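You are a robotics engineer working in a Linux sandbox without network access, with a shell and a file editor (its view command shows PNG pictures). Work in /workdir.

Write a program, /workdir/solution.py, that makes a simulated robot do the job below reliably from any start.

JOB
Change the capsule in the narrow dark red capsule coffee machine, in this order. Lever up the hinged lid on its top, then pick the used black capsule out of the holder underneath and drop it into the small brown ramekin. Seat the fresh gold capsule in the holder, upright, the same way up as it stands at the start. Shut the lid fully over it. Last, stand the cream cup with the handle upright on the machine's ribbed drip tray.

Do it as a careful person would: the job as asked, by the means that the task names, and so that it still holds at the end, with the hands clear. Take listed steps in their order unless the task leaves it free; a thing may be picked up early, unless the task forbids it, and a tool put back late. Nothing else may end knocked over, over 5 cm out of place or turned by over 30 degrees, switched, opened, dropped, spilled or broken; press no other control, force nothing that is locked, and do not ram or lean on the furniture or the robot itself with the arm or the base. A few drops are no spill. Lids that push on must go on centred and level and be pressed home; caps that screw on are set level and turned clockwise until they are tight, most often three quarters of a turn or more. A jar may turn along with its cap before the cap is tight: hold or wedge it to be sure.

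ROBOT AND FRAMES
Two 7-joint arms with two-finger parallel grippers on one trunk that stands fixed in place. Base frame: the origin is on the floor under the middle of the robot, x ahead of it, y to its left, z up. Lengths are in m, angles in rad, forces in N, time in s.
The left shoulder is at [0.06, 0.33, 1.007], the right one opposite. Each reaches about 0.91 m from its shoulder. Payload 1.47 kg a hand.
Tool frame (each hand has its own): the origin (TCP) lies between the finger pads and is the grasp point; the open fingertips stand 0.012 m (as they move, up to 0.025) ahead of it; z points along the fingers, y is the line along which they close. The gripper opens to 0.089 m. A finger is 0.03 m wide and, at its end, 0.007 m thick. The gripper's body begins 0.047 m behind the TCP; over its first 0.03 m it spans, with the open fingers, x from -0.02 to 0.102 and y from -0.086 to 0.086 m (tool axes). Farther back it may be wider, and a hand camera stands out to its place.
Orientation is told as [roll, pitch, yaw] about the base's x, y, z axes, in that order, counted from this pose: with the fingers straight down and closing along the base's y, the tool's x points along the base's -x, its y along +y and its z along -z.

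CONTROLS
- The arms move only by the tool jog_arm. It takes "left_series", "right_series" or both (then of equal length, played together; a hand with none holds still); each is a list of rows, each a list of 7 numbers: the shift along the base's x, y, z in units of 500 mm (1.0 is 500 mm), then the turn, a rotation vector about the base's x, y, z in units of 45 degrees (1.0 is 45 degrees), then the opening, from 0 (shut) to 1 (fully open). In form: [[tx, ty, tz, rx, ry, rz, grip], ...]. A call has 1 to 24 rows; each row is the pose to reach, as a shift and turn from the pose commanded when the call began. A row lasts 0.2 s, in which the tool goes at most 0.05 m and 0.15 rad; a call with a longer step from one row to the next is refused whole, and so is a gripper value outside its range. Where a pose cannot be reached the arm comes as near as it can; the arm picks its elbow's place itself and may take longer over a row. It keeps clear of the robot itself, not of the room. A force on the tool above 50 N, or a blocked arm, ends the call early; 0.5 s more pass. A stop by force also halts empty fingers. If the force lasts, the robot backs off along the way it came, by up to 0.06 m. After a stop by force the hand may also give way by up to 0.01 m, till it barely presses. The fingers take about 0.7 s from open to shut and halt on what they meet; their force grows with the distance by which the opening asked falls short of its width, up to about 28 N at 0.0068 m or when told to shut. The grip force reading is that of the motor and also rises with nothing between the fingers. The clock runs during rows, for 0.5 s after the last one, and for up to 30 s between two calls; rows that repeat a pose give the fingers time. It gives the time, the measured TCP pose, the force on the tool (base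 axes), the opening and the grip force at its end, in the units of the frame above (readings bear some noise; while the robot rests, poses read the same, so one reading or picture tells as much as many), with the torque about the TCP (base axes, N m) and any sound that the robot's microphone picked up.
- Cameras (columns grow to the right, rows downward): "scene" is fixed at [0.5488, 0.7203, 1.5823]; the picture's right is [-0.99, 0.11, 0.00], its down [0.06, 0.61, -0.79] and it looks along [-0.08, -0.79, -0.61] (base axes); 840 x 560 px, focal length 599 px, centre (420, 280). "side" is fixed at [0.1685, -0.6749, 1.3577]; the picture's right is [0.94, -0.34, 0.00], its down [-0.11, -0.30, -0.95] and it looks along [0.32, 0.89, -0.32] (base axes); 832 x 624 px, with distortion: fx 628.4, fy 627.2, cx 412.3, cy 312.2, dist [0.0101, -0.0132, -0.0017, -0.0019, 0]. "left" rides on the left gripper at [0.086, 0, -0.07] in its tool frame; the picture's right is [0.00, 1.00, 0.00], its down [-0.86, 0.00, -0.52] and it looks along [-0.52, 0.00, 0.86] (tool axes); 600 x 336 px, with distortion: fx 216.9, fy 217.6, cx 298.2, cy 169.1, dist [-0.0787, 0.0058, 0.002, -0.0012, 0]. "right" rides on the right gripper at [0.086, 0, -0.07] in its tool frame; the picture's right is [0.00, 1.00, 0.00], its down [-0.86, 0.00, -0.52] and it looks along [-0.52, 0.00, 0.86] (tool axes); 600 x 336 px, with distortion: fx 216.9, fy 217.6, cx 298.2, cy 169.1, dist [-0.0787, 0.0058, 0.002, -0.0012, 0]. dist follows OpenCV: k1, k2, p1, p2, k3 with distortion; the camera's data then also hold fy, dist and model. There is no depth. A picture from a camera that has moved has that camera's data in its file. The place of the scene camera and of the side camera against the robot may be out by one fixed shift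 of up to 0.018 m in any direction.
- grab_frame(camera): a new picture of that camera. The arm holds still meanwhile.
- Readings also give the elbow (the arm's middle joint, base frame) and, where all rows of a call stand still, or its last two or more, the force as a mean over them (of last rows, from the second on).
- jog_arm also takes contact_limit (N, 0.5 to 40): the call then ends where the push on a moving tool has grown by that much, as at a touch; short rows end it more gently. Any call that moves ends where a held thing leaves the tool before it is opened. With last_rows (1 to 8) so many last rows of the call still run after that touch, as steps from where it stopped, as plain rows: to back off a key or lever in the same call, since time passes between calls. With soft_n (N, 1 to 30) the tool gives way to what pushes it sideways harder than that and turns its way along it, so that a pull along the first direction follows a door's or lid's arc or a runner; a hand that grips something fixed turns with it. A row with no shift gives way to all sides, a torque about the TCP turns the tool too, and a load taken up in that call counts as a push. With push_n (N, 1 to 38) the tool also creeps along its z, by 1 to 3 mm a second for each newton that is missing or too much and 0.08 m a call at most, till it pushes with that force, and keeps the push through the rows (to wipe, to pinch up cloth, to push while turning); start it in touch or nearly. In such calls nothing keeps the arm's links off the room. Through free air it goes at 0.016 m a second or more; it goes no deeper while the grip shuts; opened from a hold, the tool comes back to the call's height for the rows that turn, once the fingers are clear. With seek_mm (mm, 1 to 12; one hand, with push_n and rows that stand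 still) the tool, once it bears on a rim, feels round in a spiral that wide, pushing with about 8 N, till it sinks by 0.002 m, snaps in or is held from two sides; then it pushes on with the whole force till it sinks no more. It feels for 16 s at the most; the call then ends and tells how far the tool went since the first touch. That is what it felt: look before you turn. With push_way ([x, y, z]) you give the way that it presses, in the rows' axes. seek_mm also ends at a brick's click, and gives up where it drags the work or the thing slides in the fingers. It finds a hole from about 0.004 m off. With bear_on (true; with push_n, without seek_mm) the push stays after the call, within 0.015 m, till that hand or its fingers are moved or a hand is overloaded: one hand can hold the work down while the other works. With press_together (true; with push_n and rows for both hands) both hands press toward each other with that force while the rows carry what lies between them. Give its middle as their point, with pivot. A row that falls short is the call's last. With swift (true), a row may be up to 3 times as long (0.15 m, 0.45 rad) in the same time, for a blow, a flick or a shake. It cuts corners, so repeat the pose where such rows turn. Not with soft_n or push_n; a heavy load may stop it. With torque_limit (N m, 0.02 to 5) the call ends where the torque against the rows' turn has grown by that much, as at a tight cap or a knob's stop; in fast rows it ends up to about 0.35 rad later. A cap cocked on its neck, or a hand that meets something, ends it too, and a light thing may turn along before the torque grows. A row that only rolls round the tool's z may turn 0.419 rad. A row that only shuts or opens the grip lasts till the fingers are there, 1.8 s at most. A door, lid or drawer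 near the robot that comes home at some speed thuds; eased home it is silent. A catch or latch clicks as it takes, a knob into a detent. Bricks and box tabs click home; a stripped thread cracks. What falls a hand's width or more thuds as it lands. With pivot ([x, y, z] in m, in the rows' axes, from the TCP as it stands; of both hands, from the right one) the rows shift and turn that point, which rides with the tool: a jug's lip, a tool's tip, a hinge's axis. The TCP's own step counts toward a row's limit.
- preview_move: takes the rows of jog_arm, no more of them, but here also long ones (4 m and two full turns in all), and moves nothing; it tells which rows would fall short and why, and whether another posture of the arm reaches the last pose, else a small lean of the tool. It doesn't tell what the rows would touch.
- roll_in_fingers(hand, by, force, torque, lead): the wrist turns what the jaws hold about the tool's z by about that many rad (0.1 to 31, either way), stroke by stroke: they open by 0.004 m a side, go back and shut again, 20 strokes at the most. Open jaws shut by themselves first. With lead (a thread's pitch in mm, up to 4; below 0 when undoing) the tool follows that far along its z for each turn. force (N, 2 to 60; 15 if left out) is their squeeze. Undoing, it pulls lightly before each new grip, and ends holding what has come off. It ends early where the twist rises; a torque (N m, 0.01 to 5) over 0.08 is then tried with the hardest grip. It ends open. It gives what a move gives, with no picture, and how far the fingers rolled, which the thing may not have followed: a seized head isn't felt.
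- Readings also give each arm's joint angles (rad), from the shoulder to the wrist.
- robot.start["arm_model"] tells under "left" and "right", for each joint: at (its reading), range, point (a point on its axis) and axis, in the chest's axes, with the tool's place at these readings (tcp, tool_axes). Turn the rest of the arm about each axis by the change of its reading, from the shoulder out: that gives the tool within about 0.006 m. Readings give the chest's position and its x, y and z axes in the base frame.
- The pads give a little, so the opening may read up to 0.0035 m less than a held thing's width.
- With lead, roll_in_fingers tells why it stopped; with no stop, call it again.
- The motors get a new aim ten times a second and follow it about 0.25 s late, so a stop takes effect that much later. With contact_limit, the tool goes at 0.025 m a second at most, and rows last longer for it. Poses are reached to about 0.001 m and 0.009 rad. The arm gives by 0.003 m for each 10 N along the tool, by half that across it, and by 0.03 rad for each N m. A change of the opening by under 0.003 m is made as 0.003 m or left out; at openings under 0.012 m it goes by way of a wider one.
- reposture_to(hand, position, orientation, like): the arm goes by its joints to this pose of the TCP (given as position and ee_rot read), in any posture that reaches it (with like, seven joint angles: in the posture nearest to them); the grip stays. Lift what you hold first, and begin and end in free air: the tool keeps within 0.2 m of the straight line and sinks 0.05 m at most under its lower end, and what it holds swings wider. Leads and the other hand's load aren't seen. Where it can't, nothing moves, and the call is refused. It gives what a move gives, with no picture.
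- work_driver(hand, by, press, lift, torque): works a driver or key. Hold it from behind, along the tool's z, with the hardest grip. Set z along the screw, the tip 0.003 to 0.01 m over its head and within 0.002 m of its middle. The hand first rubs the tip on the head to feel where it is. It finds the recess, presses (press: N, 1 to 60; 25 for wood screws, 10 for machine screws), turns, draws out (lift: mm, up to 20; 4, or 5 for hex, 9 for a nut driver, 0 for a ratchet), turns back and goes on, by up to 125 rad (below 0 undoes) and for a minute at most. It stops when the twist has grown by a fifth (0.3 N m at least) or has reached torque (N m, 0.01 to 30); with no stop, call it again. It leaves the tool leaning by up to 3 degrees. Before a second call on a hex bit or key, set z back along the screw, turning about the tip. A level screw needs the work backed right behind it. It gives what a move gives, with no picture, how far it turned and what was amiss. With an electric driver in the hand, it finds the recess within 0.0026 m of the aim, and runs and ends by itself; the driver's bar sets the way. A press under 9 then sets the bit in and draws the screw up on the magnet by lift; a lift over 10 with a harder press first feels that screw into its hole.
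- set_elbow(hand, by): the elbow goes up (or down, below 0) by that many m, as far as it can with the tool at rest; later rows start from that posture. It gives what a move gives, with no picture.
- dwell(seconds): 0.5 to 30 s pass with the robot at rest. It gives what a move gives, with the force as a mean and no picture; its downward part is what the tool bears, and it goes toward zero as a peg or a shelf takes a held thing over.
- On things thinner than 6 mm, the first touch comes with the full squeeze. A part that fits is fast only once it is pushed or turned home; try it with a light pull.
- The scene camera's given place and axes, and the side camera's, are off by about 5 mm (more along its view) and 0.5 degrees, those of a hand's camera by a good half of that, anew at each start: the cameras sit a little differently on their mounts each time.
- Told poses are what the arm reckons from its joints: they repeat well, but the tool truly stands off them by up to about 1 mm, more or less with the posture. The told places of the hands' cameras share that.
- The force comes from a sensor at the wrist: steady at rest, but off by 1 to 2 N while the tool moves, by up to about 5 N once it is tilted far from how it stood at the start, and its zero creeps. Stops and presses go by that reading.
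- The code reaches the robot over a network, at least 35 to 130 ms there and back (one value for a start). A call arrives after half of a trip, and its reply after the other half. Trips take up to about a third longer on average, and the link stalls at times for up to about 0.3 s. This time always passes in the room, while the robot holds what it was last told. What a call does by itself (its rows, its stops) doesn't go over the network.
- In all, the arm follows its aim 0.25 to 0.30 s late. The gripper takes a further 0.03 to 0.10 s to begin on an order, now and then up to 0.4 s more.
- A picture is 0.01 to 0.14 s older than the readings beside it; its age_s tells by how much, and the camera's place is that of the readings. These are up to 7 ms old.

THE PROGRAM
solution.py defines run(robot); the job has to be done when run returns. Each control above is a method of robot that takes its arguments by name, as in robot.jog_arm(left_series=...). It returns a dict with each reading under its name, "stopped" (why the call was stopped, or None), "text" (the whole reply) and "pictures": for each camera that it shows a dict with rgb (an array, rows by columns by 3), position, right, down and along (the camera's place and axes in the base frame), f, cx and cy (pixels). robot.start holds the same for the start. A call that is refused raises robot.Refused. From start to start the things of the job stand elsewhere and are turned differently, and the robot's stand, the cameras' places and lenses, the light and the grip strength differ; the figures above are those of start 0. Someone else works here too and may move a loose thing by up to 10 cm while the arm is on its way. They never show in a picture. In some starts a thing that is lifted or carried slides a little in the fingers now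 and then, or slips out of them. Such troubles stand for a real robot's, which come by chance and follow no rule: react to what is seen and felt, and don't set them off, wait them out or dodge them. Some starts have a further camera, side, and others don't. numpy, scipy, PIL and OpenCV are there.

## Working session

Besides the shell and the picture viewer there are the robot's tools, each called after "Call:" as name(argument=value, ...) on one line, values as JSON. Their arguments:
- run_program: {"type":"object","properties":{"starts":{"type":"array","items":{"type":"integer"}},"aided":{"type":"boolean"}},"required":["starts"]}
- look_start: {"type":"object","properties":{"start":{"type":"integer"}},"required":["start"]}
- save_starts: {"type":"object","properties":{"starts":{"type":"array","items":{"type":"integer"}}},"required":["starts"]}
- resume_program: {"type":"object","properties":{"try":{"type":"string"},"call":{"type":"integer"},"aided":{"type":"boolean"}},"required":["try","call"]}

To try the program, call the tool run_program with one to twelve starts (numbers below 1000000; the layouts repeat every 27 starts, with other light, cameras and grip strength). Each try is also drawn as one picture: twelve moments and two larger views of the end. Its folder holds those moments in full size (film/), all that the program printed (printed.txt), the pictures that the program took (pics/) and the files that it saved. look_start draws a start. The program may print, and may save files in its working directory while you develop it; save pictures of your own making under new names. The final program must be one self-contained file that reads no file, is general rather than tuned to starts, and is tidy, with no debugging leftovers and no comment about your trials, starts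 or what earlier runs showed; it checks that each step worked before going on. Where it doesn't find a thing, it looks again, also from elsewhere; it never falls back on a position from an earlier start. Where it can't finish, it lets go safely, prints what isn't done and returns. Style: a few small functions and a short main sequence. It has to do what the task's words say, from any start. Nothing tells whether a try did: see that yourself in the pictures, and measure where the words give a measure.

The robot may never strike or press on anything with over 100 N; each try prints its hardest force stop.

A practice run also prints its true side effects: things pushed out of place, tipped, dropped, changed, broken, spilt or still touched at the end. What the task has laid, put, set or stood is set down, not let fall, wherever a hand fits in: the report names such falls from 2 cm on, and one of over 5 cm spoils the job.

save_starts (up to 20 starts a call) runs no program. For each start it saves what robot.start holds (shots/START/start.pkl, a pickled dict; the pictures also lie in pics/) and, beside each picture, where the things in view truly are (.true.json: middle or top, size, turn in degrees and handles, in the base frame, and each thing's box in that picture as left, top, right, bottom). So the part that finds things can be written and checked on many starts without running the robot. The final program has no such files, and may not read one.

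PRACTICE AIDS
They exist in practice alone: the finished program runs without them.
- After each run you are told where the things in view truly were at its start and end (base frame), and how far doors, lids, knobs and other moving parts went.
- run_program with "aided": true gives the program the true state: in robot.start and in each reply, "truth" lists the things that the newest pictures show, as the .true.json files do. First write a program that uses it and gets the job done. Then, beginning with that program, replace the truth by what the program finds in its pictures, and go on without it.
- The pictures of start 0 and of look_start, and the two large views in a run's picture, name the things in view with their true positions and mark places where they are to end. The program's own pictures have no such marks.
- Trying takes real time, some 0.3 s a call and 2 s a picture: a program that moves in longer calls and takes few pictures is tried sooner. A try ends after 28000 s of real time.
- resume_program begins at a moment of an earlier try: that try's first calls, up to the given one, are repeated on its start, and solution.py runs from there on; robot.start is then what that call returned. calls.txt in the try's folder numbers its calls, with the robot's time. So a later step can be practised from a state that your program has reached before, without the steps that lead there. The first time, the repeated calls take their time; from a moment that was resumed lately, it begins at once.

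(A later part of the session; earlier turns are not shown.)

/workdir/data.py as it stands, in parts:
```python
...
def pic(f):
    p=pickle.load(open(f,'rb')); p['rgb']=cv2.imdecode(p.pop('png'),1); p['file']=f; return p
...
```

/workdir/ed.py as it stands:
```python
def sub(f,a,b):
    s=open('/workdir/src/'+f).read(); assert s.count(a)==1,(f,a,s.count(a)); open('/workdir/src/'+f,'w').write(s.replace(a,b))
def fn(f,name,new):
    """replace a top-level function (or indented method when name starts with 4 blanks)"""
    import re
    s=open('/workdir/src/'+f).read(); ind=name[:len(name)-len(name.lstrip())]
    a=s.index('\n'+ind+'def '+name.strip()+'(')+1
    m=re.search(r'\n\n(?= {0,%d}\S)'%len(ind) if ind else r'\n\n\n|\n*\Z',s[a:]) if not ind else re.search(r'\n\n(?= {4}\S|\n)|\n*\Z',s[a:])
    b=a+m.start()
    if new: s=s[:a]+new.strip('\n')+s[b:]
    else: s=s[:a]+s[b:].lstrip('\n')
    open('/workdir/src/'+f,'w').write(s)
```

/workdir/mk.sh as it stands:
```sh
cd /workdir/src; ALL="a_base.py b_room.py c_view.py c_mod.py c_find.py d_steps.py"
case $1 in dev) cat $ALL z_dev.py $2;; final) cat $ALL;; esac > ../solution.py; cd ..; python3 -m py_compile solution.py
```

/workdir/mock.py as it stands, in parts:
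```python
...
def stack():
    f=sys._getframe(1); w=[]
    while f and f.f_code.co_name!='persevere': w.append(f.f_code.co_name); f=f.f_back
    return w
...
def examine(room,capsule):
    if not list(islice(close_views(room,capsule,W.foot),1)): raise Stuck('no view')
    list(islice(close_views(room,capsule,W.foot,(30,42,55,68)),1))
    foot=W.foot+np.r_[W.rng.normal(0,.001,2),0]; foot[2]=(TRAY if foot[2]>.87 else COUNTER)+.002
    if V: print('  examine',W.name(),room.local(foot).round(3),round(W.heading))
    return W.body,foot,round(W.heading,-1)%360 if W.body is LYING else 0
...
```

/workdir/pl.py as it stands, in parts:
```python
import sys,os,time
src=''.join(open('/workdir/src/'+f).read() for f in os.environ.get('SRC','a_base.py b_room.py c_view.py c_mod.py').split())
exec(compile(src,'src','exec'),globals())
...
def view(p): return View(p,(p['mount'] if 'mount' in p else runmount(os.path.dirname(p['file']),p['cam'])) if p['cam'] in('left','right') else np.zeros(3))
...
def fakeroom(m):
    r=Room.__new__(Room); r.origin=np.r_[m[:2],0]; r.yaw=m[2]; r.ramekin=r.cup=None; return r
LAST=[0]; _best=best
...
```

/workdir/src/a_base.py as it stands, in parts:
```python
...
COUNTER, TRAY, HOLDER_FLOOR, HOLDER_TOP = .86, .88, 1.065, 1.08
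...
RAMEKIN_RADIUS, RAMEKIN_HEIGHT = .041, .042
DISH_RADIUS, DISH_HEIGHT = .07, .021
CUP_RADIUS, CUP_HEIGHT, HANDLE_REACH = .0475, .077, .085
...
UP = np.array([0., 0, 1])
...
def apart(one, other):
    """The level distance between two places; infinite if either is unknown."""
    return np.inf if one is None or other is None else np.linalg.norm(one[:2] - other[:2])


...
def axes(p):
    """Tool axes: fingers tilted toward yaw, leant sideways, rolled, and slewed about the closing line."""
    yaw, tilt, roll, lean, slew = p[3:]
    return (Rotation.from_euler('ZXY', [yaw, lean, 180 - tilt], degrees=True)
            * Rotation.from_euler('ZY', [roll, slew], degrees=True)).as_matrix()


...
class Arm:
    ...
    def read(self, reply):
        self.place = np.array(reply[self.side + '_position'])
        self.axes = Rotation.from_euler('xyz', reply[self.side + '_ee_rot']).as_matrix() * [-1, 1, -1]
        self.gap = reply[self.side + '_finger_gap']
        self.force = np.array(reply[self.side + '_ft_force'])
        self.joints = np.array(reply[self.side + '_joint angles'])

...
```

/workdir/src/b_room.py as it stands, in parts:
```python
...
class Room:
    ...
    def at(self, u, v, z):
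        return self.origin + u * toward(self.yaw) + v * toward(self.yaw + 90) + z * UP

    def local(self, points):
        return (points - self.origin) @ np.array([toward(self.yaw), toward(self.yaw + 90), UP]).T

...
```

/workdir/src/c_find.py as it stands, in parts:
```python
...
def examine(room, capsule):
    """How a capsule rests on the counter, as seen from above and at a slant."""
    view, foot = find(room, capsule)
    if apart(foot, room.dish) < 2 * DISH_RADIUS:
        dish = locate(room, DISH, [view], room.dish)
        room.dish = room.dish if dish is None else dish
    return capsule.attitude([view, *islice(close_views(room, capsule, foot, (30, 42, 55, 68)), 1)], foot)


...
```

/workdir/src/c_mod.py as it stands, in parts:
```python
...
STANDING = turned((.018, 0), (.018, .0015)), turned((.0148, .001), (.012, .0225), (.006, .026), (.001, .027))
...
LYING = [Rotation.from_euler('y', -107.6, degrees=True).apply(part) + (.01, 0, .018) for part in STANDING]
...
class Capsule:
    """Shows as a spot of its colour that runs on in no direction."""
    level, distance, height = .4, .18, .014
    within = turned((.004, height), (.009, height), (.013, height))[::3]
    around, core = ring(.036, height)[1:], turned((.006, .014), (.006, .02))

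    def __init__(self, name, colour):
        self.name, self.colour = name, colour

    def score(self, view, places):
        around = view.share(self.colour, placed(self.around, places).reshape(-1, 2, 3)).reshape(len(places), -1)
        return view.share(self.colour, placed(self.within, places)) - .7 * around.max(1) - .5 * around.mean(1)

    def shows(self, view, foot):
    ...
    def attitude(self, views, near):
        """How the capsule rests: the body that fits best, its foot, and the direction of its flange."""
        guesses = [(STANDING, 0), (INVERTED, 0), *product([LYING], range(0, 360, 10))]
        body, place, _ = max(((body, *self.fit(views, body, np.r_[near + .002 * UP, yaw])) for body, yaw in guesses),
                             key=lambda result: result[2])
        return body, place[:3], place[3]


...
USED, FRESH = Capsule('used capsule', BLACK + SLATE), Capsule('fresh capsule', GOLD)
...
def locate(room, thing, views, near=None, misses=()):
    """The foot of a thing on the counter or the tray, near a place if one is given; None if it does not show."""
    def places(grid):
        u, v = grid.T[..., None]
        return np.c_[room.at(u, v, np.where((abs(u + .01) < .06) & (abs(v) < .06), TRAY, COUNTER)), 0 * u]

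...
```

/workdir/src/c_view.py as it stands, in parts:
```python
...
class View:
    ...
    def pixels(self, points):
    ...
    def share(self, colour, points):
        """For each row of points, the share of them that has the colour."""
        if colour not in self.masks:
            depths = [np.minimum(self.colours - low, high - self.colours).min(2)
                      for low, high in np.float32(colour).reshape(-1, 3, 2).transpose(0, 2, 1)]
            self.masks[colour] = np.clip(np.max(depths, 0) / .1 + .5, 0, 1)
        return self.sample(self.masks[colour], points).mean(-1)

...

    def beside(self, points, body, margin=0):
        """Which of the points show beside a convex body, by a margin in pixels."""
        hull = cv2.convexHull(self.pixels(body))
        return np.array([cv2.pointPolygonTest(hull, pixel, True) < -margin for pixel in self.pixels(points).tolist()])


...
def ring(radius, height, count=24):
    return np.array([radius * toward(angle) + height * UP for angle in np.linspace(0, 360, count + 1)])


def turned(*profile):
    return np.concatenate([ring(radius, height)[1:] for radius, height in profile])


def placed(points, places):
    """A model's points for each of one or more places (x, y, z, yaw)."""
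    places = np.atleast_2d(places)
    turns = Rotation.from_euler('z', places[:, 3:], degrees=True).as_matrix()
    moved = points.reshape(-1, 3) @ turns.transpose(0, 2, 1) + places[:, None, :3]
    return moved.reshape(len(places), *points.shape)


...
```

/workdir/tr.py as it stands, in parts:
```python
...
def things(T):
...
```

View /workdir/v/a.png

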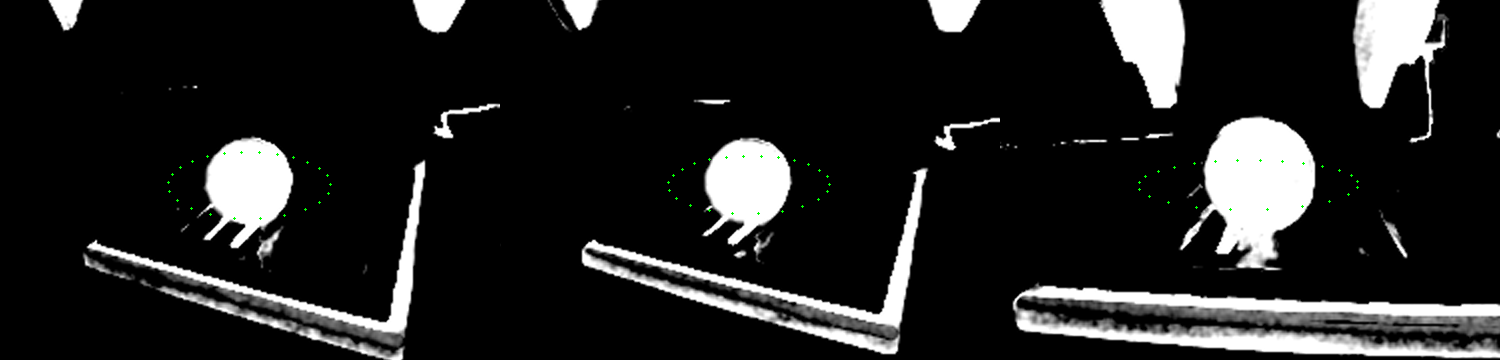

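```bash
cd /workdir && cat > t_x.py <<'EOF'
# locate capsules: from afar (survey triples) and near; prints the bad ones
import os; os.environ['SRC']='a_base.py b_room.py c_view.py c_mod.py c_find.py d_steps.py'
from pl import *
import collections,re
seen=set(); R=collections.defaultdict(list)
for run in sorted(glob.glob('runs/01[6-9]*')+glob.glob('runs/02*')):
    F=sorted(glob.glob(run+'/p*.pkl'),key=lambda f:int(re.search(r'/p(\d+)',f)[1]))
    for i,f in enumerate(F):
        far='survey_scene' in f
        if not far and not('find' in f or 'examine' in f): continue
        p=pic(f); o=things(p['T'])
        if 'machine' not in o or 'ramekin' not in o: continue
        r=fakeroom(o['machine'])
        for k,C in(('used',USED),('gold',FRESH)):
            if k not in p['T']: continue
            c=np.array(p['T'][k]['centre']); key=(run,k,*c.round(2),*(() if far else np.round(p['position'],2)))
            if c[2]>.92 or apart(c,o['ramekin'])<.03 or key in seen: continue
            v=view(p); px=v.pixels(c)
            if not far and(np.linalg.norm(c-v.place)>.2 or abs(px[0]-300)>60 or abs(px[1]-160)>110): continue
            seen.add(key); e=locate(r,C,[view(pic(g)) for g in F[i-2:i]]+[v],None,[o['ramekin']]) if far else locate(r,C,[v],c,[o['ramekin']])
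            d=apart(e,c)*1000; R[k,far].append((min(d,99),LAST[0]))
            if d>(25 if far else 13) or LAST[0]<.6: print(f[5:],k,round(d),round(LAST[0],2),r.local(c))
for k,a in R.items(): print(k,len(a),np.percentile(a,[0,10,50,90,100],axis=0).T.ravel())
EOF
python3 t_x.py > /tmp/old.txt &
sleep 3; python3 - <<'EOF'
from ed import *
sub('c_view.py','''    def beside(self, points''','''    def facing(self, points, middles):
        """Level points, laid round each of the middles square to the line of sight."""
        right = np.cross(self.axes[1], middles - self.place)
        plane = np.stack([right, np.cross(middles - self.place, right)], 1)
        return middles[:, None] + points[:, :2] @ (plane / np.linalg.norm(plane, axis=2, keepdims=True))

    def beside(self, points''')
sub('c_mod.py','''    within = turned((.004, height), (.009, height), (.013, height))[::3]
    around, core = ring(.036, height)[1:], turned((.006, .014), (.006, .02))
''','''    within, around = turned((.004, 0), (.009, 0), (.013, 0))[::3], ring(.033, 0)[1:]
    core = turned((.006, height), (.006, .02))
''')
sub('c_mod.py','''        around = view.share(self.colour, placed(self.around, places).reshape(-1, 2, 3)).reshape(len(places), -1)
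        return view.share(self.colour, placed(self.within, places)) - .7 * around.max(1) - .5 * around.mean(1)''','''        within, around = (view.facing(points, places[:, :3] + self.height * UP) for points in (self.within, self.around))
        around = view.share(self.colour, around.reshape(-1, 2, 3)).reshape(len(places), -1)
        return view.share(self.colour, within) - .7 * around.max(1) - .5 * around.mean(1)''')
EOF
python3 t_x.py > /tmp/new.txt; wait; cat /tmp/old.txt; echo; cat /tmp/new.txt
```

```text
017_start5/p31_examine_left.pkl gold 14 0.84 [-0.19  0.25  0.87]
018_start2/p44_find_right.pkl gold 142 0.82 [-0.15 -0.09  0.87]
019_start4/p30_find_left.pkl gold 12 0.58 [-0.15 -0.04  0.87]
019_start4/p37_find_left.pkl gold 12 0.54 [-0.15 -0.04  0.87]
019_start6/p35_examine_left.pkl gold 84 0.5 [-0.18 -0.09  0.87]

019_start6/p35_examine_left.pkl gold 80 0.45 [-0.18 -0.09  0.87]
020_start16/p17_find_right.pkl used 14 1.0 [-0.03  0.01  0.89]
020_start16/p18_examine_right.pkl used 15 1.0 [-0.03  0.01  0.89]
020_start16/p26_examine_right.pkl used 15 1.0 [-0.03  0.01  0.89]
020_start16/p65_find_right.pkl used 14 1.0 [-0.03  0.01  0.89]
020_start16/p82_examine_right.pkl used 15 1.0 [-0.03  0.01  0.89]
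020_start6/p35_examine_left.pkl gold 10 0.4 [-0.16 -0.01  0.87]
('gold', True) 61 [ 1.    2.74  5.    7.86 14.14  0.75  1.04  1.18  1.28  1.35]
('gold', False) 125 [ 0.    1.41  3.    8.06 80.4   0.4   0.79  0.95  1.    1.  ]
('used', True) 18 [ 2.    3.37  6.36 14.61 15.52  0.87  0.92  1.09  1.22  1.24]
('used', False) 48 [ 1.    1.29  4.47 12.84 15.26  0.74  0.79  0.93  1.    1.  ]Traceback (most recent call last):
  File "/workdir/t_x.py", line 22, in <module>
    if d>(25 if far else 13) or LAST[0]<.6: print(f[5:],k,round(d),round(LAST[0],2),r.local(c))
                                                          ~~~~~^^^
OverflowError: cannot convert float infinity to integer
```

```bash
cd /workdir && cat > t_y.py <<'EOF'
# attitude on find+examine pairs
import os; os.environ['SRC']='a_base.py b_room.py c_view.py c_mod.py c_find.py d_steps.py'
from pl import *
import re
seen=set()
for run in sorted(glob.glob('runs/'+sys.argv[1])):
    F=sorted(glob.glob(run+'/p*.pkl'),key=lambda f:int(re.search(r'/p(\d+)',f)[1]))
    for i,f in enumerate(F):
        if 'examine' not in f: continue
        p,q=pic(F[i-1]),pic(f); o=things(q['T']); r=fakeroom(o['machine']); V=[view(p),view(q)]
        for k,C in(('used',USED),('gold',FRESH)):
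            if k not in q['T']: continue
            t=q['T'][k]; c=np.array(t['centre']); px=V[1].pixels(c); key=(run,k,*c.round(2))
            if key in seen or c[2]>.92 or abs(px[0]-300)>30 or np.linalg.norm(c-V[1].place)>.2 or apart(c,o['ramekin'])<.03: continue
            seen.add(key); e=locate(r,C,V[:1],c,[o['ramekin']])
            if e is None: print(f,'none'); continue
            b,foot,h=C.attitude(V,e); n='S' if b is STANDING else 'L' if b is LYING else 'I'; T='S' if t['tilt']<20 else 'I' if t['tilt']>160 else 'L'
            if n!=T or apart(foot,c)>.004 or len(sys.argv)>2: print(f[5:],k,T,n,((foot-c)[:2]*1000).round(),h,r.local(c))
print(len(seen))
EOF
python3 t_y.py '019*' & python3 t_y.py '02*' > /tmp/b.txt; wait; cat /tmp/b.txt
```

```text
019_start4/p31_examine_left.pkl gold L L [-4. -1.] 200.0 [-0.15 -0.04  0.87]
15
020_start16/p18_examine_right.pkl used L L [-11.   1.] 140.0 [-0.03  0.01  0.89]
19
```

```bash
cd /workdir && python3 - <<'EOF'
from ed import *
sub('c_mod.py','np.r_[near + .002 * UP, yaw]','np.r_[near, yaw]')
sub('c_find.py','''        room.dish = room.dish if dish is None else dish
''','''        room.dish = room.dish if dish is None else dish
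        foot[2] += DISH_FLOOR * (apart(foot, room.dish) < DISH_RADIUS)
''')
sub('a_base.py','DISH_RADIUS, DISH_HEIGHT = .07, .021','DISH_RADIUS, DISH_HEIGHT, DISH_FLOOR = .07, .021, .004')
s=open('t_y.py').read().replace("            b,foot,h=","            e[2]+=.004*(apart(e,r.at(-.135,.15,0))<.07)\n            b,foot,h="); open('t_y.py','w').write(s)
s=open('mock.py').read().replace("foot[2]=(TRAY if foot[2]>.87 else COUNTER)+.002","pass"); open('mock.py','w').write(s)
EOF
python3 t_y.py '019*' & python3 t_y.py '02*' v > /tmp/b.txt; wait; cat /tmp/b.txt; grep -h "touch<pick_up" runs/020*/log.txt | cut -c1-140
```

```text
15
020_start16/p18_examine_right.pkl used L L [-7. -0.] 140.0 [-0.03  0.01  0.89]
020_start2/p18_examine_right.pkl used L L [ 1. -1.] 340.0 [-0.16 -0.06  0.87]
020_start2/p28_examine_left.pkl gold S S [ 0. -1.] 0.0 [-0.18  0.14  0.88]
020_start2/p35_examine_left.pkl gold L L [ 2. -1.] 350.0 [-0.11 -0.02  0.87]
020_start2/p42_examine_right.pkl gold S S [1. 1.] 0.0 [-0.2  -0.21  0.87]
020_start3/p18_examine_left.pkl used S S [-0. -1.] 0.0 [-0.16  0.04  0.87]
020_start3/p28_examine_left.pkl gold S S [ 0. -1.] 0.0 [-0.18  0.14  0.88]
020_start3/p35_examine_left.pkl gold L L [-2.  1.] 140.0 [-0.11  0.03  0.87]
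020_start3/p42_examine_right.pkl gold L L [ 2. -1.] 0.0 [-0.2  -0.05  0.87]
020_start3/p49_examine_right.pkl gold S S [ 0. -0.] 0.0 [-0.16 -0.05  0.87]
020_start4/p24_examine_left.pkl gold S S [0. 0.] 0.0 [-0.18  0.14  0.88]
020_start4/p31_examine_left.pkl gold L L [-1. -3.] 270.0 [-0.14 -0.08  0.87]
020_start4/p38_examine_right.pkl gold S S [1. 1.] 0.0 [-0.2  -0.3   0.87]
020_start6/p18_examine_left.pkl used L L [ 2. -2.] 310.0 [-0.11 -0.02  0.87]
020_start6/p28_examine_left.pkl gold S S [0. 1.] 0.0 [-0.18  0.14  0.88]
020_start6/p35_examine_left.pkl gold S S [1. 1.] 0.0 [-0.16 -0.01  0.87]
020_start6/p42_examine_right.pkl gold S S [2. 0.] 0.0 [-0.19 -0.25  0.87]
020_start7/p18_examine_right.pkl used S S [-0.  0.] 0.0 [-0.15 -0.08  0.87]
020_start7/p28_examine_left.pkl gold S S [-0.  0.] 0.0 [-0.18  0.14  0.88]
19
100 156.6 jog r touch<pick_up [ 0.5289 -0.0223  0.8868] F [-0.2  0.2  0.3] o 0 g 0.0495 q [ 0.8  0.3 -0.1  2.1 -0.9  0.7 -1.4] STOP 14 (righ
139 204.8 jog l touch<pick_up [0.5089 0.1844 0.8923] F [ 0.  -0.2  0.7] o 0 g 0.0399 q [ 0.2 -0.1  0.   2.6 -0.7  0.2 -2.1] STOP 12 (left ha
170 248.0 jog l touch<pick_up [0.5748 0.0237 0.8875] F [ 0.2 -0.2  0.5] o 0 g 0.0495 q [ 0.6  0.3 -0.1  2.1 -0.9  0.2 -2. ] STOP 14 (left ha
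216 317.2 jog l touch<pick_up [ 0.4899 -0.1714  0.8884] F [ 0.4 -0.4  0.8] o 0 g 0.0403 q [ 1.2  0.6 -0.3  1.7 -0.4  0.7 -1.9] STOP 14 (left
105 152.7 jog l touch<pick_up [0.5214 0.0763 0.8886] F [-0.2 -1.1  0.3] o 0 g 0.04 q [ 0.7  0.1 -0.1  2.3 -0.8  0.4 -1.9] STOP 14 (left hand
148 204.6 jog l touch<pick_up [0.509  0.1846 0.8922] F [-0.2 -1.2  0. ] o 1 g 0.04 q [ 0.6 -0.1 -0.3  2.5 -0.8  0.3 -2.1] STOP 13 (left hand
181 253.4 jog l touch<pick_up [0.5642 0.0858 0.8867] F [-0.2 -0.7 -0.3] o 1 g 0.0496 q [-0.8  0.8  1.4  2.1 -1.   0.8 -2.7] STOP 14 (left ha
226 317.7 jog l touch<pick_up [ 0.4898 -0.0108  0.8875] F [ 0.2 -1.6 -0.3] o 1 g 0.05 q [ 0.   0.2  0.8  2.2 -1.2  0.6 -1.5] STOP 14 (left h
270 384.2 jog l touch<pick_up [ 0.5222 -0.0096  0.8885] F [-0.5 -0.9  0.1] o 1 g 0.04 q [ 0.5  0.3  0.2  2.1 -0.8  0.6 -1.7] STOP 14 (left h
123 183.5 jog l touch<pick_up [0.4594 0.284  0.8921] F [ 0.1  0.3 -0.4] o 0 g 0.0405 q [ 0.6 -0.4 -0.6  2.8 -1.   0.3 -2.2] STOP 13 (left ha
158 240.4 jog l touch<pick_up [0.4988 0.0611 0.8878] F [0.7 0.  0.5] o 0 g 0.05 q [ 0.4  0.2 -0.   2.2  0.9  0.8  1.3] STOP 14 (left hand): 
202 306.8 jog l touch<pick_up [ 0.4366 -0.1551  0.8879] F [-0.1  0.4 -0.2] o 0 g 0.04 q [ 0.9  0.4  0.2  1.9 -0.8  0.7 -1.6] STOP 14 (left h
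102 149.3 jog l touch<pick_up [0.571  0.1251 0.8871] F [0.3 0.7 1.3] o 0 g 0.0502 q [0.3 0.2 0.  2.3 1.  0.3 1.7] STOP 14 (left hand): touch
143 204.9 jog l touch<pick_up [0.509  0.2858 0.8921] F [0.4 0.6 0.3] o 0 g 0.0395 q [ 0.1 -0.2 -0.   2.7 -0.5  0.1 -2.5] STOP 13 (left hand)
174 248.3 jog l touch<pick_up [0.5312 0.1278 0.8862] F [0.3 0.8 1.4] o 0 g 0.0399 q [ 0.3  0.2  0.2  2.1 -0.2  0.7 -2.3] STOP 14 (left hand)
217 300.2 jog l touch<pick_up [ 0.4944 -0.1078  0.8882] F [0.9 0.9 1.3] o 1 g 0.0399 q [ 0.5  0.4  0.4  1.9 -0.9  0.7 -1.7] STOP 14 (left ha
102 150.1 jog r touch<pick_up [ 0.5339 -0.0399  0.8886] F [ 0.  -0.4  0.4] o 0 g 0.04 q [ 0.5  0.2  0.   2.2 -0.8  0.4 -1.9] STOP 14 (right 
141 196.6 jog l touch<pick_up [0.5081 0.1854 0.892 ] F [-0.1 -0.5  0.6] o 1 g 0.04 q [ 0.2 -0.1  0.1  2.6 -0.7  0.2 -2.2] STOP 13 (left hand
```

```bash
cd /workdir && sh mk.sh dev && cp -r src old/src_ctx5c
```

```text
(no output)
```

Call:
run_program(starts=[100,101,102,103,104,105,106,107,108], aided=true)

```text
start 100: the program ran to its end; ended at 284 s after 191 calls; force stops 1, the hardest at 50 N; side effects: none; picture: runs/021_start100/film.png
truly, at the start (base frame, m): capsule machine lid middle [0.673, 0.09, 1.097], turned to -0.0 degrees (shut 0.0, open 80.0); ramekin middle [0.487, -0.079, 0.881], turned -141.0 degrees; coffee capsule middle [0.51, 0.235, 0.877], turned 180.0 degrees; capsule holder top [0.685, 0.09, 1.065], turned -90.0 degrees; breakfast cup middle [0.487, -0.342, 0.898], turned 32.0 degrees; capsule machine drip tray top [0.672, 0.09, 0.88], turned -90.0 degrees
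truly, at the end (base frame, m): capsule machine lid middle [0.672, 0.09, 1.097], turned to -0.0 degrees (shut 0.0, open 80.0); coffee capsule middle [0.493, -0.078, 0.877], turned -177.0 degrees; ramekin middle [0.487, -0.079, 0.881], turned -141.0 degrees; coffee capsule middle [0.685, 0.09, 1.078], turned -177.0 degrees; capsule holder top [0.685, 0.09, 1.065], turned -90.0 degrees; breakfast cup middle [0.665, 0.105, 0.918], turned 64.0 degrees; capsule machine drip tray top [0.672, 0.09, 0.88], turned -90.0 degrees; capsule dish middle [0.55, 0.24, 0.871], turned 180.0 degrees
truly, parts that move: capsule machine lid turns from 0 (shut) to 80 (open) degrees: -0 at the start, -0 to 79.3 on the way, -0 at the end; coffee machine switch turns from -7 (shut) to 7 (open) degrees: -7 at the start, -7 to -7 on the way, -7 at the end; kettle lid turns from 0 (shut) to 82 (open) degrees: -0 at the start, -0 to -0 on the way, -0 at the end; coffee machine lid turns from 0 (shut) to 100 (open) degrees: -0 at the start, -0 to -0 on the way, -0 at the end; kettle switch turns from 0 (shut) to 14 (open) degrees: 0 at the start, 0 to 0 on the way, 0 at the end; tea towel drawer slides from 0 (shut) to 328 (open) mm: -0 at the start, -0 to -0 on the way, -0 at the end; capsule machine power switch turns from 0 (shut) to 50 (open) degrees: 0 at the start, 0 to 0.1 on the way, 0.1 at the end; long coffee button slides from 0 (shut) to 3 (open) mm: -0 at the start, -0 to -0 on the way, -0 at the end
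Done.
calls 191 previews 42 real 585

start 101: the program ran to its end; ended at 273 s after 193 calls; force stops 0; side effects: none; picture: runs/021_start101/film.png
truly, at the start (base frame, m): capsule machine lid middle [0.673, 0.14, 1.097], turned to -0.0 degrees (shut 0.0, open 80.0); ramekin middle [0.536, -0.028, 0.881], turned -130.0 degrees; coffee capsule middle [0.51, 0.285, 0.877], turned 180.0 degrees; capsule holder top [0.685, 0.14, 1.065], turned -90.0 degrees; breakfast cup middle [0.521, -0.192, 0.898], turned -66.0 degrees; capsule machine drip tray top [0.672, 0.14, 0.88], turned -90.0 degrees
truly, at the end (base frame, m): capsule machine lid middle [0.674, 0.142, 1.097], turned to -0.0 degrees (shut 0.0, open 80.0); coffee capsule middle [0.537, -0.024, 0.877], turned 166.0 degrees; ramekin middle [0.536, -0.028, 0.881], turned -130.0 degrees; coffee capsule middle [0.687, 0.141, 1.078], turned 176.0 degrees; capsule holder top [0.686, 0.142, 1.065], turned -90.0 degrees; breakfast cup middle [0.666, 0.132, 0.918], turned -54.0 degrees; capsule machine drip tray top [0.673, 0.142, 0.88], turned -90.0 degrees; capsule dish middle [0.55, 0.29, 0.871], turned 180.0 degrees
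truly, parts that move: capsule machine lid turns from 0 (shut) to 80 (open) degrees: -0 at the start, -0 to 79.3 on the way, -0 at the end; coffee machine switch turns from -7 (shut) to 7 (open) degrees: -7 at the start, -7 to -7 on the way, -7 at the end; coffee machine lid turns from 0 (shut) to 100 (open) degrees: -0 at the start, -0 to -0 on the way, -0 at the end; kettle lid turns from 0 (shut) to 82 (open) degrees: -0 at the start, -0 to -0 on the way, -0 at the end; kettle switch turns from 0 (shut) to 14 (open) degrees: 0 at the start, 0 to 0 on the way, 0 at the end; capsule machine power switch turns from 0 (shut) to 50 (open) degrees: 0 at the start, 0 to 0.1 on the way, 0.1 at the end; candle drawer slides from 0 (shut) to 328 (open) mm: 0 at the start, 0 to 0 on the way, 0 at the end; tea towel drawer slides from 0 (shut) to 328 (open) mm: -0 at the start, -0 to -0 on the way, -0 at the end
Done.
calls 193 previews 42 real 558

start 102: the program ran to its end; ended at 293 s after 191 calls; force stops 0; side effects: none; picture: runs/021_start102/film.png
truly, at the start (base frame, m): capsule machine lid middle [0.723, 0.09, 1.097], turned to -0.0 degrees (shut 0.0, open 80.0); ramekin middle [0.528, 0.018, 0.881], turned -81.0 degrees; coffee capsule middle [0.56, 0.235, 0.877], turned 180.0 degrees; capsule holder top [0.735, 0.09, 1.065], turned -90.0 degrees; breakfast cup middle [0.527, -0.323, 0.898], turned 156.0 degrees; capsule machine drip tray top [0.722, 0.09, 0.88], turned -90.0 degrees
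truly, at the end (base frame, m): capsule machine lid middle [0.722, 0.092, 1.097], turned to -0.0 degrees (shut 0.0, open 80.0); coffee capsule middle [0.534, 0.02, 0.877], turned 164.0 degrees; ramekin middle [0.528, 0.018, 0.881], turned -81.0 degrees; coffee capsule middle [0.735, 0.093, 1.078], turned -180.0 degrees; capsule holder top [0.735, 0.092, 1.065], turned -91.0 degrees; breakfast cup middle [0.695, 0.096, 0.918], turned -178.0 degrees; capsule machine drip tray top [0.722, 0.092, 0.88], turned -91.0 degrees
truly, parts that move: capsule machine lid turns from 0 (shut) to 80 (open) degrees: -0 at the start, -0 to 79.3 on the way, -0 at the end; coffee machine switch turns from -7 (shut) to 7 (open) degrees: -7 at the start, -7 to -7 on the way, -7 at the end; kettle lid turns from 0 (shut) to 82 (open) degrees: -0 at the start, -0 to -0 on the way, -0 at the end; kettle switch turns from 0 (shut) to 14 (open) degrees: 0 at the start, 0 to 0 on the way, 0 at the end; coffee machine lid turns from 0 (shut) to 100 (open) degrees: -0 at the start, -0 to -0 on the way, -0 at the end; tea towel drawer slides from 0 (shut) to 328 (open) mm: -0 at the start, -0 to -0 on the way, -0 at the end; capsule machine power switch turns from 0 (shut) to 50 (open) degrees: 0 at the start, 0 to 0.1 on the way, 0.1 at the end; long coffee button slides from 0 (shut) to 3 (open) mm: -0 at the start, -0 to -0 on the way, -0 at the end
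Done.
calls 191 previews 41 real 600

start 103: the program ran to its end; ended at 293 s after 194 calls; force stops 0; side effects: none; picture: runs/021_start103/film.png
truly, at the start (base frame, m): capsule machine lid middle [0.723, 0.04, 1.097], turned to -0.0 degrees (shut 0.0, open 80.0); ramekin middle [0.482, -0.204, 0.881], turned -46.0 degrees; coffee capsule middle [0.56, 0.185, 0.877], turned 180.0 degrees; capsule holder top [0.735, 0.04, 1.065], turned -90.0 degrees; breakfast cup middle [0.489, -0.4, 0.898], turned -74.0 degrees; capsule machine drip tray top [0.722, 0.04, 0.88], turned -90.0 degrees
truly, at the end (base frame, m): capsule machine lid middle [0.724, 0.041, 1.097], turned to -0.0 degrees (shut 0.0, open 80.0); coffee capsule middle [0.483, -0.202, 0.877], turned 176.0 degrees; ramekin middle [0.482, -0.204, 0.881], turned -46.0 degrees; coffee capsule middle [0.736, 0.04, 1.078], turned 176.0 degrees; capsule holder top [0.736, 0.041, 1.065], turned -90.0 degrees; breakfast cup middle [0.717, 0.029, 0.918], turned -51.0 degrees; capsule machine drip tray top [0.723, 0.041, 0.88], turned -90.0 degrees
truly, parts that move: capsule machine lid turns from 0 (shut) to 80 (open) degrees: -0 at the start, -0 to 80 on the way, -0 at the end; coffee machine switch turns from -7 (shut) to 7 (open) degrees: -7 at the start, -7 to -7 on the way, -7 at the end; kettle switch turns from 0 (shut) to 14 (open) degrees: 0 at the start, 0 to 0 on the way, 0 at the end; kettle lid turns from 0 (shut) to 82 (open) degrees: -0 at the start, -0 to -0 on the way, -0 at the end; coffee machine lid turns from 0 (shut) to 100 (open) degrees: -0 at the start, -0 to -0 on the way, -0 at the end; tea towel drawer slides from 0 (shut) to 328 (open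) mm: -0 at the start, -0 to -0 on the way, -0 at the end; capsule machine power switch turns from 0 (shut) to 50 (open) degrees: 0 at the start, 0 to 0.1 on the way, 0.1 at the end; candle drawer slides from 0 (shut) to 328 (open) mm: 0 at the start, 0 to 0 on the way, 0 at the end
Done.
calls 194 previews 40 real 615

start 104: the program ran to its end; ended at 137 s after 89 calls; force stops 0; side effects: none; picture: runs/021_start104/film.png
truly, at the start (base frame, m): capsule machine lid middle [0.723, 0.09, 1.097], turned to -0.0 degrees (shut 0.0, open 80.0); ramekin middle [0.756, -0.042, 0.881], turned -155.0 degrees; coffee capsule middle [0.56, 0.235, 0.877], turned 180.0 degrees; capsule holder top [0.735, 0.09, 1.065], turned -90.0 degrees; breakfast cup middle [0.517, -0.179, 0.898], turned 165.0 degrees; capsule machine drip tray top [0.722, 0.09, 0.88], turned -90.0 degrees
truly, at the end (base frame, m): capsule machine lid middle [0.723, 0.09, 1.097], turned to -0.0 degrees (shut 0.0, open 80.0); ramekin middle [0.756, -0.042, 0.881], turned -155.0 degrees; coffee capsule middle [0.56, 0.235, 0.877], turned 180.0 degrees; capsule holder top [0.735, 0.09, 1.065], turned -90.0 degrees; breakfast cup middle [0.517, -0.179, 0.898], turned 165.0 degrees; capsule machine drip tray top [0.722, 0.09, 0.88], turned -90.0 degrees
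truly, parts that move: capsule machine lid turns from 0 (shut) to 80 (open) degrees: -0 at the start, -0 to -0 on the way, -0 at the end; coffee machine switch turns from -7 (shut) to 7 (open) degrees: -7 at the start, -7 to -7 on the way, -7 at the end; coffee machine lid turns from 0 (shut) to 100 (open) degrees: -0 at the start, -0 to -0 on the way, -0 at the end; capsule machine power switch turns from 0 (shut) to 50 (open) degrees: 0 at the start, 0 to 0 on the way, 0 at the end; candle drawer slides from 0 (shut) to 328 (open) mm: 0 at the start, 0 to 0 on the way, 0 at the end; kettle lid turns from 0 (shut) to 82 (open) degrees: -0 at the start, -0 to -0 on the way, -0 at the end; long coffee button slides from 0 (shut) to 3 (open) mm: -0 at the start, -0 to -0 on the way, -0 at the end; kettle switch turns from 0 (shut) to 14 (open) degrees: 0 at the start, 0 to 0 on the way, 0 at the end
open_lid: the ramekin is not to be seen
open_lid: the ramekin is not to be seen
open_lid: the ramekin is not to be seen
open_lid: the ramekin is not to be seen
open_lid: the ramekin is not to be seen
open_lid: the ramekin is not to be seen
open_lid: the ramekin is not to be seen
open_lid: the ramekin is not to be seen
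open_lid: the ramekin is not to be seen
open_lid: the ramekin is not to be seen
Not done: open lid, remove used capsule, seat fresh capsule, shut lid, serve cup
calls 89 previews 17 real 316

start 105: the program ran to its end; ended at 299 s after 191 calls; force stops 0; side effects: none; picture: runs/021_start105/film.png
truly, at the start (base frame, m): capsule machine lid middle [0.723, 0.14, 1.097], turned to -0.0 degrees (shut 0.0, open 80.0); ramekin middle [0.569, 0.005, 0.881], turned 24.0 degrees; coffee capsule middle [0.56, 0.285, 0.877], turned 180.0 degrees; capsule holder top [0.735, 0.14, 1.065], turned -90.0 degrees; breakfast cup middle [0.565, -0.321, 0.898], turned 178.0 degrees; capsule machine drip tray top [0.722, 0.14, 0.88], turned -90.0 degrees
truly, at the end (base frame, m): capsule machine lid middle [0.722, 0.142, 1.097], turned to -0.0 degrees (shut 0.0, open 80.0); coffee capsule middle [0.504, 0.003, 0.877], turned 172.0 degrees; ramekin middle [0.504, 0.005, 0.881], turned 24.0 degrees; coffee capsule middle [0.734, 0.142, 1.078], turned 175.0 degrees; capsule holder top [0.735, 0.142, 1.065], turned -90.0 degrees; breakfast cup middle [0.694, 0.141, 0.918], turned -158.0 degrees; capsule machine drip tray top [0.722, 0.142, 0.88], turned -90.0 degrees
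truly, parts that move: capsule machine lid turns from 0 (shut) to 80 (open) degrees: -0 at the start, -0 to 80 on the way, -0 at the end; coffee machine switch turns from -7 (shut) to 7 (open) degrees: -7 at the start, -7 to -7 on the way, -7 at the end; kettle switch turns from 0 (shut) to 14 (open) degrees: 0 at the start, 0 to 0 on the way, 0 at the end; kettle lid turns from 0 (shut) to 82 (open) degrees: -0 at the start, -0 to -0 on the way, -0 at the end; coffee machine lid turns from 0 (shut) to 100 (open) degrees: -0 at the start, -0 to -0 on the way, -0 at the end; tea towel drawer slides from 0 (shut) to 328 (open) mm: -0 at the start, -0 to -0 on the way, -0 at the end; capsule machine power switch turns from 0 (shut) to 50 (open) degrees: 0 at the start, 0 to 0.1 on the way, 0.1 at the end; long coffee button slides from 0 (shut) to 3 (open) mm: -0 at the start, -0 to -0 on the way, -0 at the end
Done.
calls 191 previews 43 real 636

start 106: the program ran to its end; ended at 381 s after 244 calls; force stops 0; side effects: none; picture: runs/021_start106/film.png
truly, at the start (base frame, m): capsule machine lid middle [0.723, 0.04, 1.097], turned to -0.0 degrees (shut 0.0, open 80.0); ramekin middle [0.58, 0.01, 0.881], turned -38.0 degrees; coffee capsule middle [0.56, 0.185, 0.877], turned 180.0 degrees; capsule holder top [0.735, 0.04, 1.065], turned -90.0 degrees; breakfast cup middle [0.561, -0.264, 0.898], turned -98.0 degrees; capsule machine drip tray top [0.722, 0.04, 0.88], turned -90.0 degrees
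truly, at the end (base frame, m): capsule machine lid middle [0.723, 0.04, 1.097], turned to -0.0 degrees (shut 0.0, open 80.0); coffee capsule middle [0.589, 0.008, 0.877], turned 180.0 degrees; ramekin middle [0.58, 0.01, 0.881], turned -38.0 degrees; coffee capsule middle [0.734, 0.041, 1.078], turned 165.0 degrees; capsule holder top [0.735, 0.04, 1.065], turned -90.0 degrees; breakfast cup middle [0.711, 0.029, 0.918], turned -73.0 degrees; capsule machine drip tray top [0.722, 0.04, 0.88], turned -90.0 degrees
truly, parts that move: capsule machine lid turns from 0 (shut) to 80 (open) degrees: -0 at the start, -0 to 79.4 on the way, -0 at the end; coffee machine switch turns from -7 (shut) to 7 (open) degrees: -7 at the start, -7 to -7 on the way, -7 at the end; coffee machine lid turns from 0 (shut) to 100 (open) degrees: -0 at the start, -0 to -0 on the way, -0 at the end; capsule machine power switch turns from 0 (shut) to 50 (open) degrees: 0 at the start, 0 to 0.1 on the way, 0.1 at the end; kettle lid turns from 0 (shut) to 82 (open) degrees: -0 at the start, -0 to -0 on the way, -0 at the end; kettle switch turns from 0 (shut) to 14 (open) degrees: 0 at the start, 0 to 0 on the way, 0 at the end; candle drawer slides from 0 (shut) to 328 (open) mm: 0 at the start, 0 to 0 on the way, 0 at the end; long coffee button slides from 0 (shut) to 3 (open) mm: -0 at the start, -0 to -0 on the way, -0 at the end
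open_lid: the left arm was stopped on its way (fell short)
seat_fresh_capsule: the fresh capsule does not show between the fingers
Done.
calls 244 previews 51 real 793

start 107: the program ran to its end; ended at 287 s after 191 calls; force stops 0; side effects: none; picture: runs/021_start107/film.png
truly, at the start (base frame, m): capsule machine lid middle [0.673, 0.14, 1.097], turned to -0.0 degrees (shut 0.0, open 80.0); ramekin middle [0.532, -0.028, 0.881], turned 114.0 degrees; coffee capsule middle [0.51, 0.285, 0.877], turned 180.0 degrees; capsule holder top [0.685, 0.14, 1.065], turned -90.0 degrees; breakfast cup middle [0.523, -0.236, 0.898], turned -86.0 degrees; capsule machine drip tray top [0.672, 0.14, 0.88], turned -90.0 degrees
truly, at the end (base frame, m): capsule machine lid middle [0.673, 0.141, 1.097], turned to -0.0 degrees (shut 0.0, open 80.0); coffee capsule middle [0.539, -0.027, 0.877], turned 170.0 degrees; ramekin middle [0.532, -0.028, 0.881], turned 114.0 degrees; coffee capsule middle [0.685, 0.141, 1.078], turned -175.0 degrees; capsule holder top [0.685, 0.141, 1.065], turned -90.0 degrees; breakfast cup middle [0.671, 0.13, 0.918], turned -62.0 degrees; capsule machine drip tray top [0.672, 0.141, 0.88], turned -90.0 degrees; capsule dish middle [0.55, 0.29, 0.871], turned 180.0 degrees
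truly, parts that move: capsule machine lid turns from 0 (shut) to 80 (open) degrees: -0 at the start, -0 to 80 on the way, -0 at the end; coffee machine switch turns from -7 (shut) to 7 (open) degrees: -7 at the start, -7 to -7 on the way, -7 at the end; coffee machine lid turns from 0 (shut) to 100 (open) degrees: -0 at the start, -0 to -0 on the way, -0 at the end; kettle lid turns from 0 (shut) to 82 (open) degrees: -0 at the start, -0 to -0 on the way, -0 at the end; kettle switch turns from 0 (shut) to 14 (open) degrees: 0 at the start, 0 to 0 on the way, 0 at the end; tea towel drawer slides from 0 (shut) to 328 (open) mm: -0 at the start, -0 to -0 on the way, -0 at the end; capsule machine power switch turns from 0 (shut) to 50 (open) degrees: 0 at the start, 0 to 0.1 on the way, 0.1 at the end; long coffee button slides from 0 (shut) to 3 (open) mm: -0 at the start, -0 to -0 on the way, -0 at the end
Done.
calls 191 previews 42 real 568

start 108: the program ran to its end; ended at 276 s after 186 calls; force stops 1, the hardest at 50 N; side effects: none; picture: runs/021_start108/film.png
truly, at the start (base frame, m): capsule machine lid middle [0.673, 0.14, 1.097], turned to -0.0 degrees (shut 0.0, open 80.0); ramekin middle [0.475, 0.042, 0.881], turned 22.0 degrees; coffee capsule middle [0.51, 0.285, 0.877], turned 180.0 degrees; capsule holder top [0.685, 0.14, 1.065], turned -90.0 degrees; breakfast cup middle [0.478, -0.168, 0.898], turned 11.0 degrees; capsule machine drip tray top [0.672, 0.14, 0.88], turned -90.0 degrees
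truly, at the end (base frame, m): capsule machine lid middle [0.676, 0.14, 1.097], turned to -0.0 degrees (shut 0.0, open 80.0); coffee capsule middle [0.485, 0.045, 0.877], turned 172.0 degrees; ramekin middle [0.475, 0.042, 0.881], turned 22.0 degrees; coffee capsule middle [0.687, 0.141, 1.078], turned 177.0 degrees; capsule holder top [0.688, 0.141, 1.065], turned -90.0 degrees; breakfast cup middle [0.67, 0.154, 0.918], turned 50.0 degrees; capsule machine drip tray top [0.675, 0.141, 0.88], turned -90.0 degrees; capsule dish middle [0.55, 0.29, 0.871], turned -180.0 degrees
truly, parts that move: capsule machine lid turns from 0 (shut) to 80 (open) degrees: -0 at the start, -0 to 79 on the way, -0 at the end; coffee machine switch turns from -7 (shut) to 7 (open) degrees: -7 at the start, -7 to -7 on the way, -7 at the end; coffee machine lid turns from 0 (shut) to 100 (open) degrees: -0 at the start, -0 to -0 on the way, -0 at the end; capsule machine power switch turns from 0 (shut) to 50 (open) degrees: 0 at the start, 0 to 0.1 on the way, 0.1 at the end; candle drawer slides from 0 (shut) to 328 (open) mm: 0 at the start, 0 to 0 on the way, 0 at the end; long coffee button slides from 0 (shut) to 3 (open) mm: -0 at the start, -0 to -0 on the way, -0 at the end; kettle lid turns from 0 (shut) to 82 (open) degrees: -0 at the start, -0 to -0 on the way, -0 at the end; kettle switch turns from 0 (shut) to 14 (open) degrees: 0 at the start, 0 to 0 on the way, 0 at the end
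Done.
calls 186 previews 41 real 582
```

```bash
cd /workdir; sed -n '1,22p' runs/021_start104/log.txt | cut -c1-200; grep -n -B7 -A5 "STUCK" runs/021_start106/log.txt | cut -c1-230 | head -16;  grep -n -B4 -A2 "STUCK the fresh" runs/021_start106/log.txt | cut -c1-230
```

```text
2 1.5 jog l withdraw<survey [0.3301 0.2804 1.2498] F [ 0.2 -0.1 -0.6] o 1 g 0.0888 q [ 0.8 -0.5 -0.3  1.6 -0.2  2.  -2.5]   ne lid-0.0 amekin[0.756,-0.042,0.881]/0/-155.0 gold[0.56,0.235,0.877]/0/180.
4 3.6 jog r withdraw<survey [ 0.3294 -0.28    1.2501] F [ 0.2  0.2 -0.1] o 0 g 0.0888 q [ 0.4 -0.5 -0.1  1.6 -0.   2.  -2.6]   
5 pic 1 left survey<look_round 
6 pic 2 right survey<look_round 
7 pic 3 scene survey<look_round 
    AFAR err [-5. -5.] -2.0
    LOC dish 3 [0.596 0.237 0.86 ] 0.44
    LOC cup 3 err [-3.4  1.1] 0.46
    LOC ramekin 3 err [  2.2 -12.1] 0.43
10 13.4 jog r find<find_cup [ 0.5549 -0.2219  1.0503] F [0.4 0.  0.2] o 0 g 0.0888 q [ 0.3  0.2 -0.2  1.6  0.2  1.5 -2.1]   
11 pic 4 right find<find_cup 
    LOC cup 1 err [-1.4  2. ] 0.39
    HANDLE 168 165.0
12 15.4 jog r withdraw<find [ 0.5546 -0.2219  1.0603] F [ 0.5 -0.4 -0.3] o 0 g 0.0888 q [ 0.2  0.2 -0.2  1.6  0.2  1.5 -2.1]   
14 17.7 jog r withdraw<find [ 0.3292 -0.28    1.2498] F [0.1 0.1 0. ] o 0 g 0.0888 q [ 0.3 -0.5 -0.1  1.6 -0.   2.  -2.6]   
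    LOC ramekin 3 None 0.17
    STUCK the ramekin is not to be seen
15 pic 5 left survey<look_round 
16 pic 6 right survey<look_round 
17 pic 7 scene survey<look_round 
    AFAR err [-5. -5.] -2.0
    LOC dish 3 [0.595 0.237 0.86 ] 0.44
33-34 53.4 jog l pull_bar<release_catch [0.6503 0.0462 1.0975] F [ 2.5  0.6 -7.4] o 31 g 0.0101 q [-1.8 -0.7  2.   2.2 -0.1 -1.1 -0.9]   ne lid0.1
34-35 54.2 jog l pull_bar<release_catch [0.6504 0.0467 1.0981] F [  1.    0.8 -20.8] o 31 g 0.0101 q [-1.8 -0.7  2.   2.2 -0.1 -1.  -0.9]   ne lid0.2
35-36 55.0 jog l pull_bar<release_catch [0.6519 0.0465 1.1151] F [ 2.9 -0.5 -1.8] o 31 g 0.0101 q [-1.8 -0.7  2.   2.2 -0.1 -1.  -0.9]   ne lid9.3
36-37 59.0 jog l swing_lid<open_lid [0.7191 0.0472 1.2027] F [-0.9 -0.9  2.5] o 29 g 0.0101 q [-2.6 -0.9  1.9  0.5 -1.7 -1.   1.3]   ne lid63.2
37-38 60.8 jog l fingers<release_bar [0.7195 0.047  1.2007] F [-0.1 -0.2 -0.1] o 29 g 0.0315 q [-2.6 -0.9  1.9  0.5 -1.7 -1.   1.3]   
38-39 62.3 jog l release_bar<open_lid [0.6695 0.0763 1.2389] F [-0.5 -0.1 -0.6] o 30 g 0.0315 q [-2.2 -0.6  1.8  1.  -1.8 -1.   1.1]   
39-40 63.3 jog l release_bar<open_lid [0.681  0.0768 1.2423] F [ 0.   0.  -0.7] o 29 g 0.0315 q [-2.6 -0.8  1.9  0.5 -1.8 -1.2  1.4]   ne lid63.1
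40:    STUCK the left arm was stopped on its way (fell short)
41-41 64.7 jog l let_go [0.6346 0.1006 1.2719] F [ 0.2 -0.2 -0.7] o 29 g 0.0315 q [-2.2 -0.6  1.8  1.  -1.9 -1.1  1.2]   
42-42 65.7 jog l withdraw<let_go [0.5813 0.1013 1.2724] F [ 0.  -0.1 -0.5] o 29 g 0.0315 q [-1.7 -0.4  1.5  1.3 -2.1 -1.   1.1]   
43-43 preview withdraw<let_go ['row 2, 3, 4, 5 (row 2: joint 6 at its end (1 is at the shoulder); short by 0.015 m and 0.0']
44-44 67.8 jog l withdraw<let_go [0.4049 0.2252 1.2722] F [ 0.1 -0.3 -0.5] o 29 g 0.0315 q [-0.8 -0.6  0.3  2.  -2.  -1.3  0.7]   
45-45 73.2 rep l unwind<withdraw [0.3298 0.28   1.25  ] F [ 0.3 -0.2 -0.2] o 29 g 0.0315 q [ 0.7 -0.5 -0.3  1.6 -0.1  2.  -2.5]   ne lid63.0
--
136-    LOC dish 1 err [-1.6 -1.1] 0.46
137-125 203.6 jog l examine<fetch_fresh_capsule [0.5659 0.1825 0.9784] F [-0.2  0.   0. ] o 0 g 0.0889 q [ 0.8  0.1 -0.5  2.  -0.   0.9 -2.9]   
139-    ATT fresh capsule S err [-0.1 -0.3] 0.0 {'centre': [0.56, 0.185, 0.877], 'yaw': 180.0, 'tilt': 0, 'foot_top_z': [0.864, 0.891]}
140-129 206.9 jog l pick_up<fetch_fresh_capsule [0.5394 0.1839 0.9745] F [-0.3 -0.3 -0.5] o 0 g 0.0403 q [ 0.7 -0.2 -0.4  2.4 -0.6  0.5 -2.3]   
141-130 208.7 jog l pick_up<fetch_fresh_capsule [0.5591 0.1841 0.9247] F [ 0.2 -0.3  0.3] o 0 g 0.0403 q [ 0.7 -0.  -0.4  2.4 -0.6  0.4 -2.3]   gold[0.613,0.178,0.877]/0/169.0
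142-131 pic 25 left pick_up<fetch_fresh_capsule 
143:    STUCK the fresh capsule does not show between the fingers
144-132 210.4 jog l let_go [0.5282 0.1823 0.9767] F [ 0.1  0.1 -0.4] o 0 g 0.0403 q [ 0.8 -0.2 -0.4  2.4 -0.6  0.5 -2.3]   
145-133 211.6 jog l withdraw<let_go [0.5284 0.1823 1.0596] F [-0.2  0.  -0.6] o 0 g 0.0403 q [ 0.8 -0.3 -0.4  2.2 -0.5  0.8 -2.4]   
```

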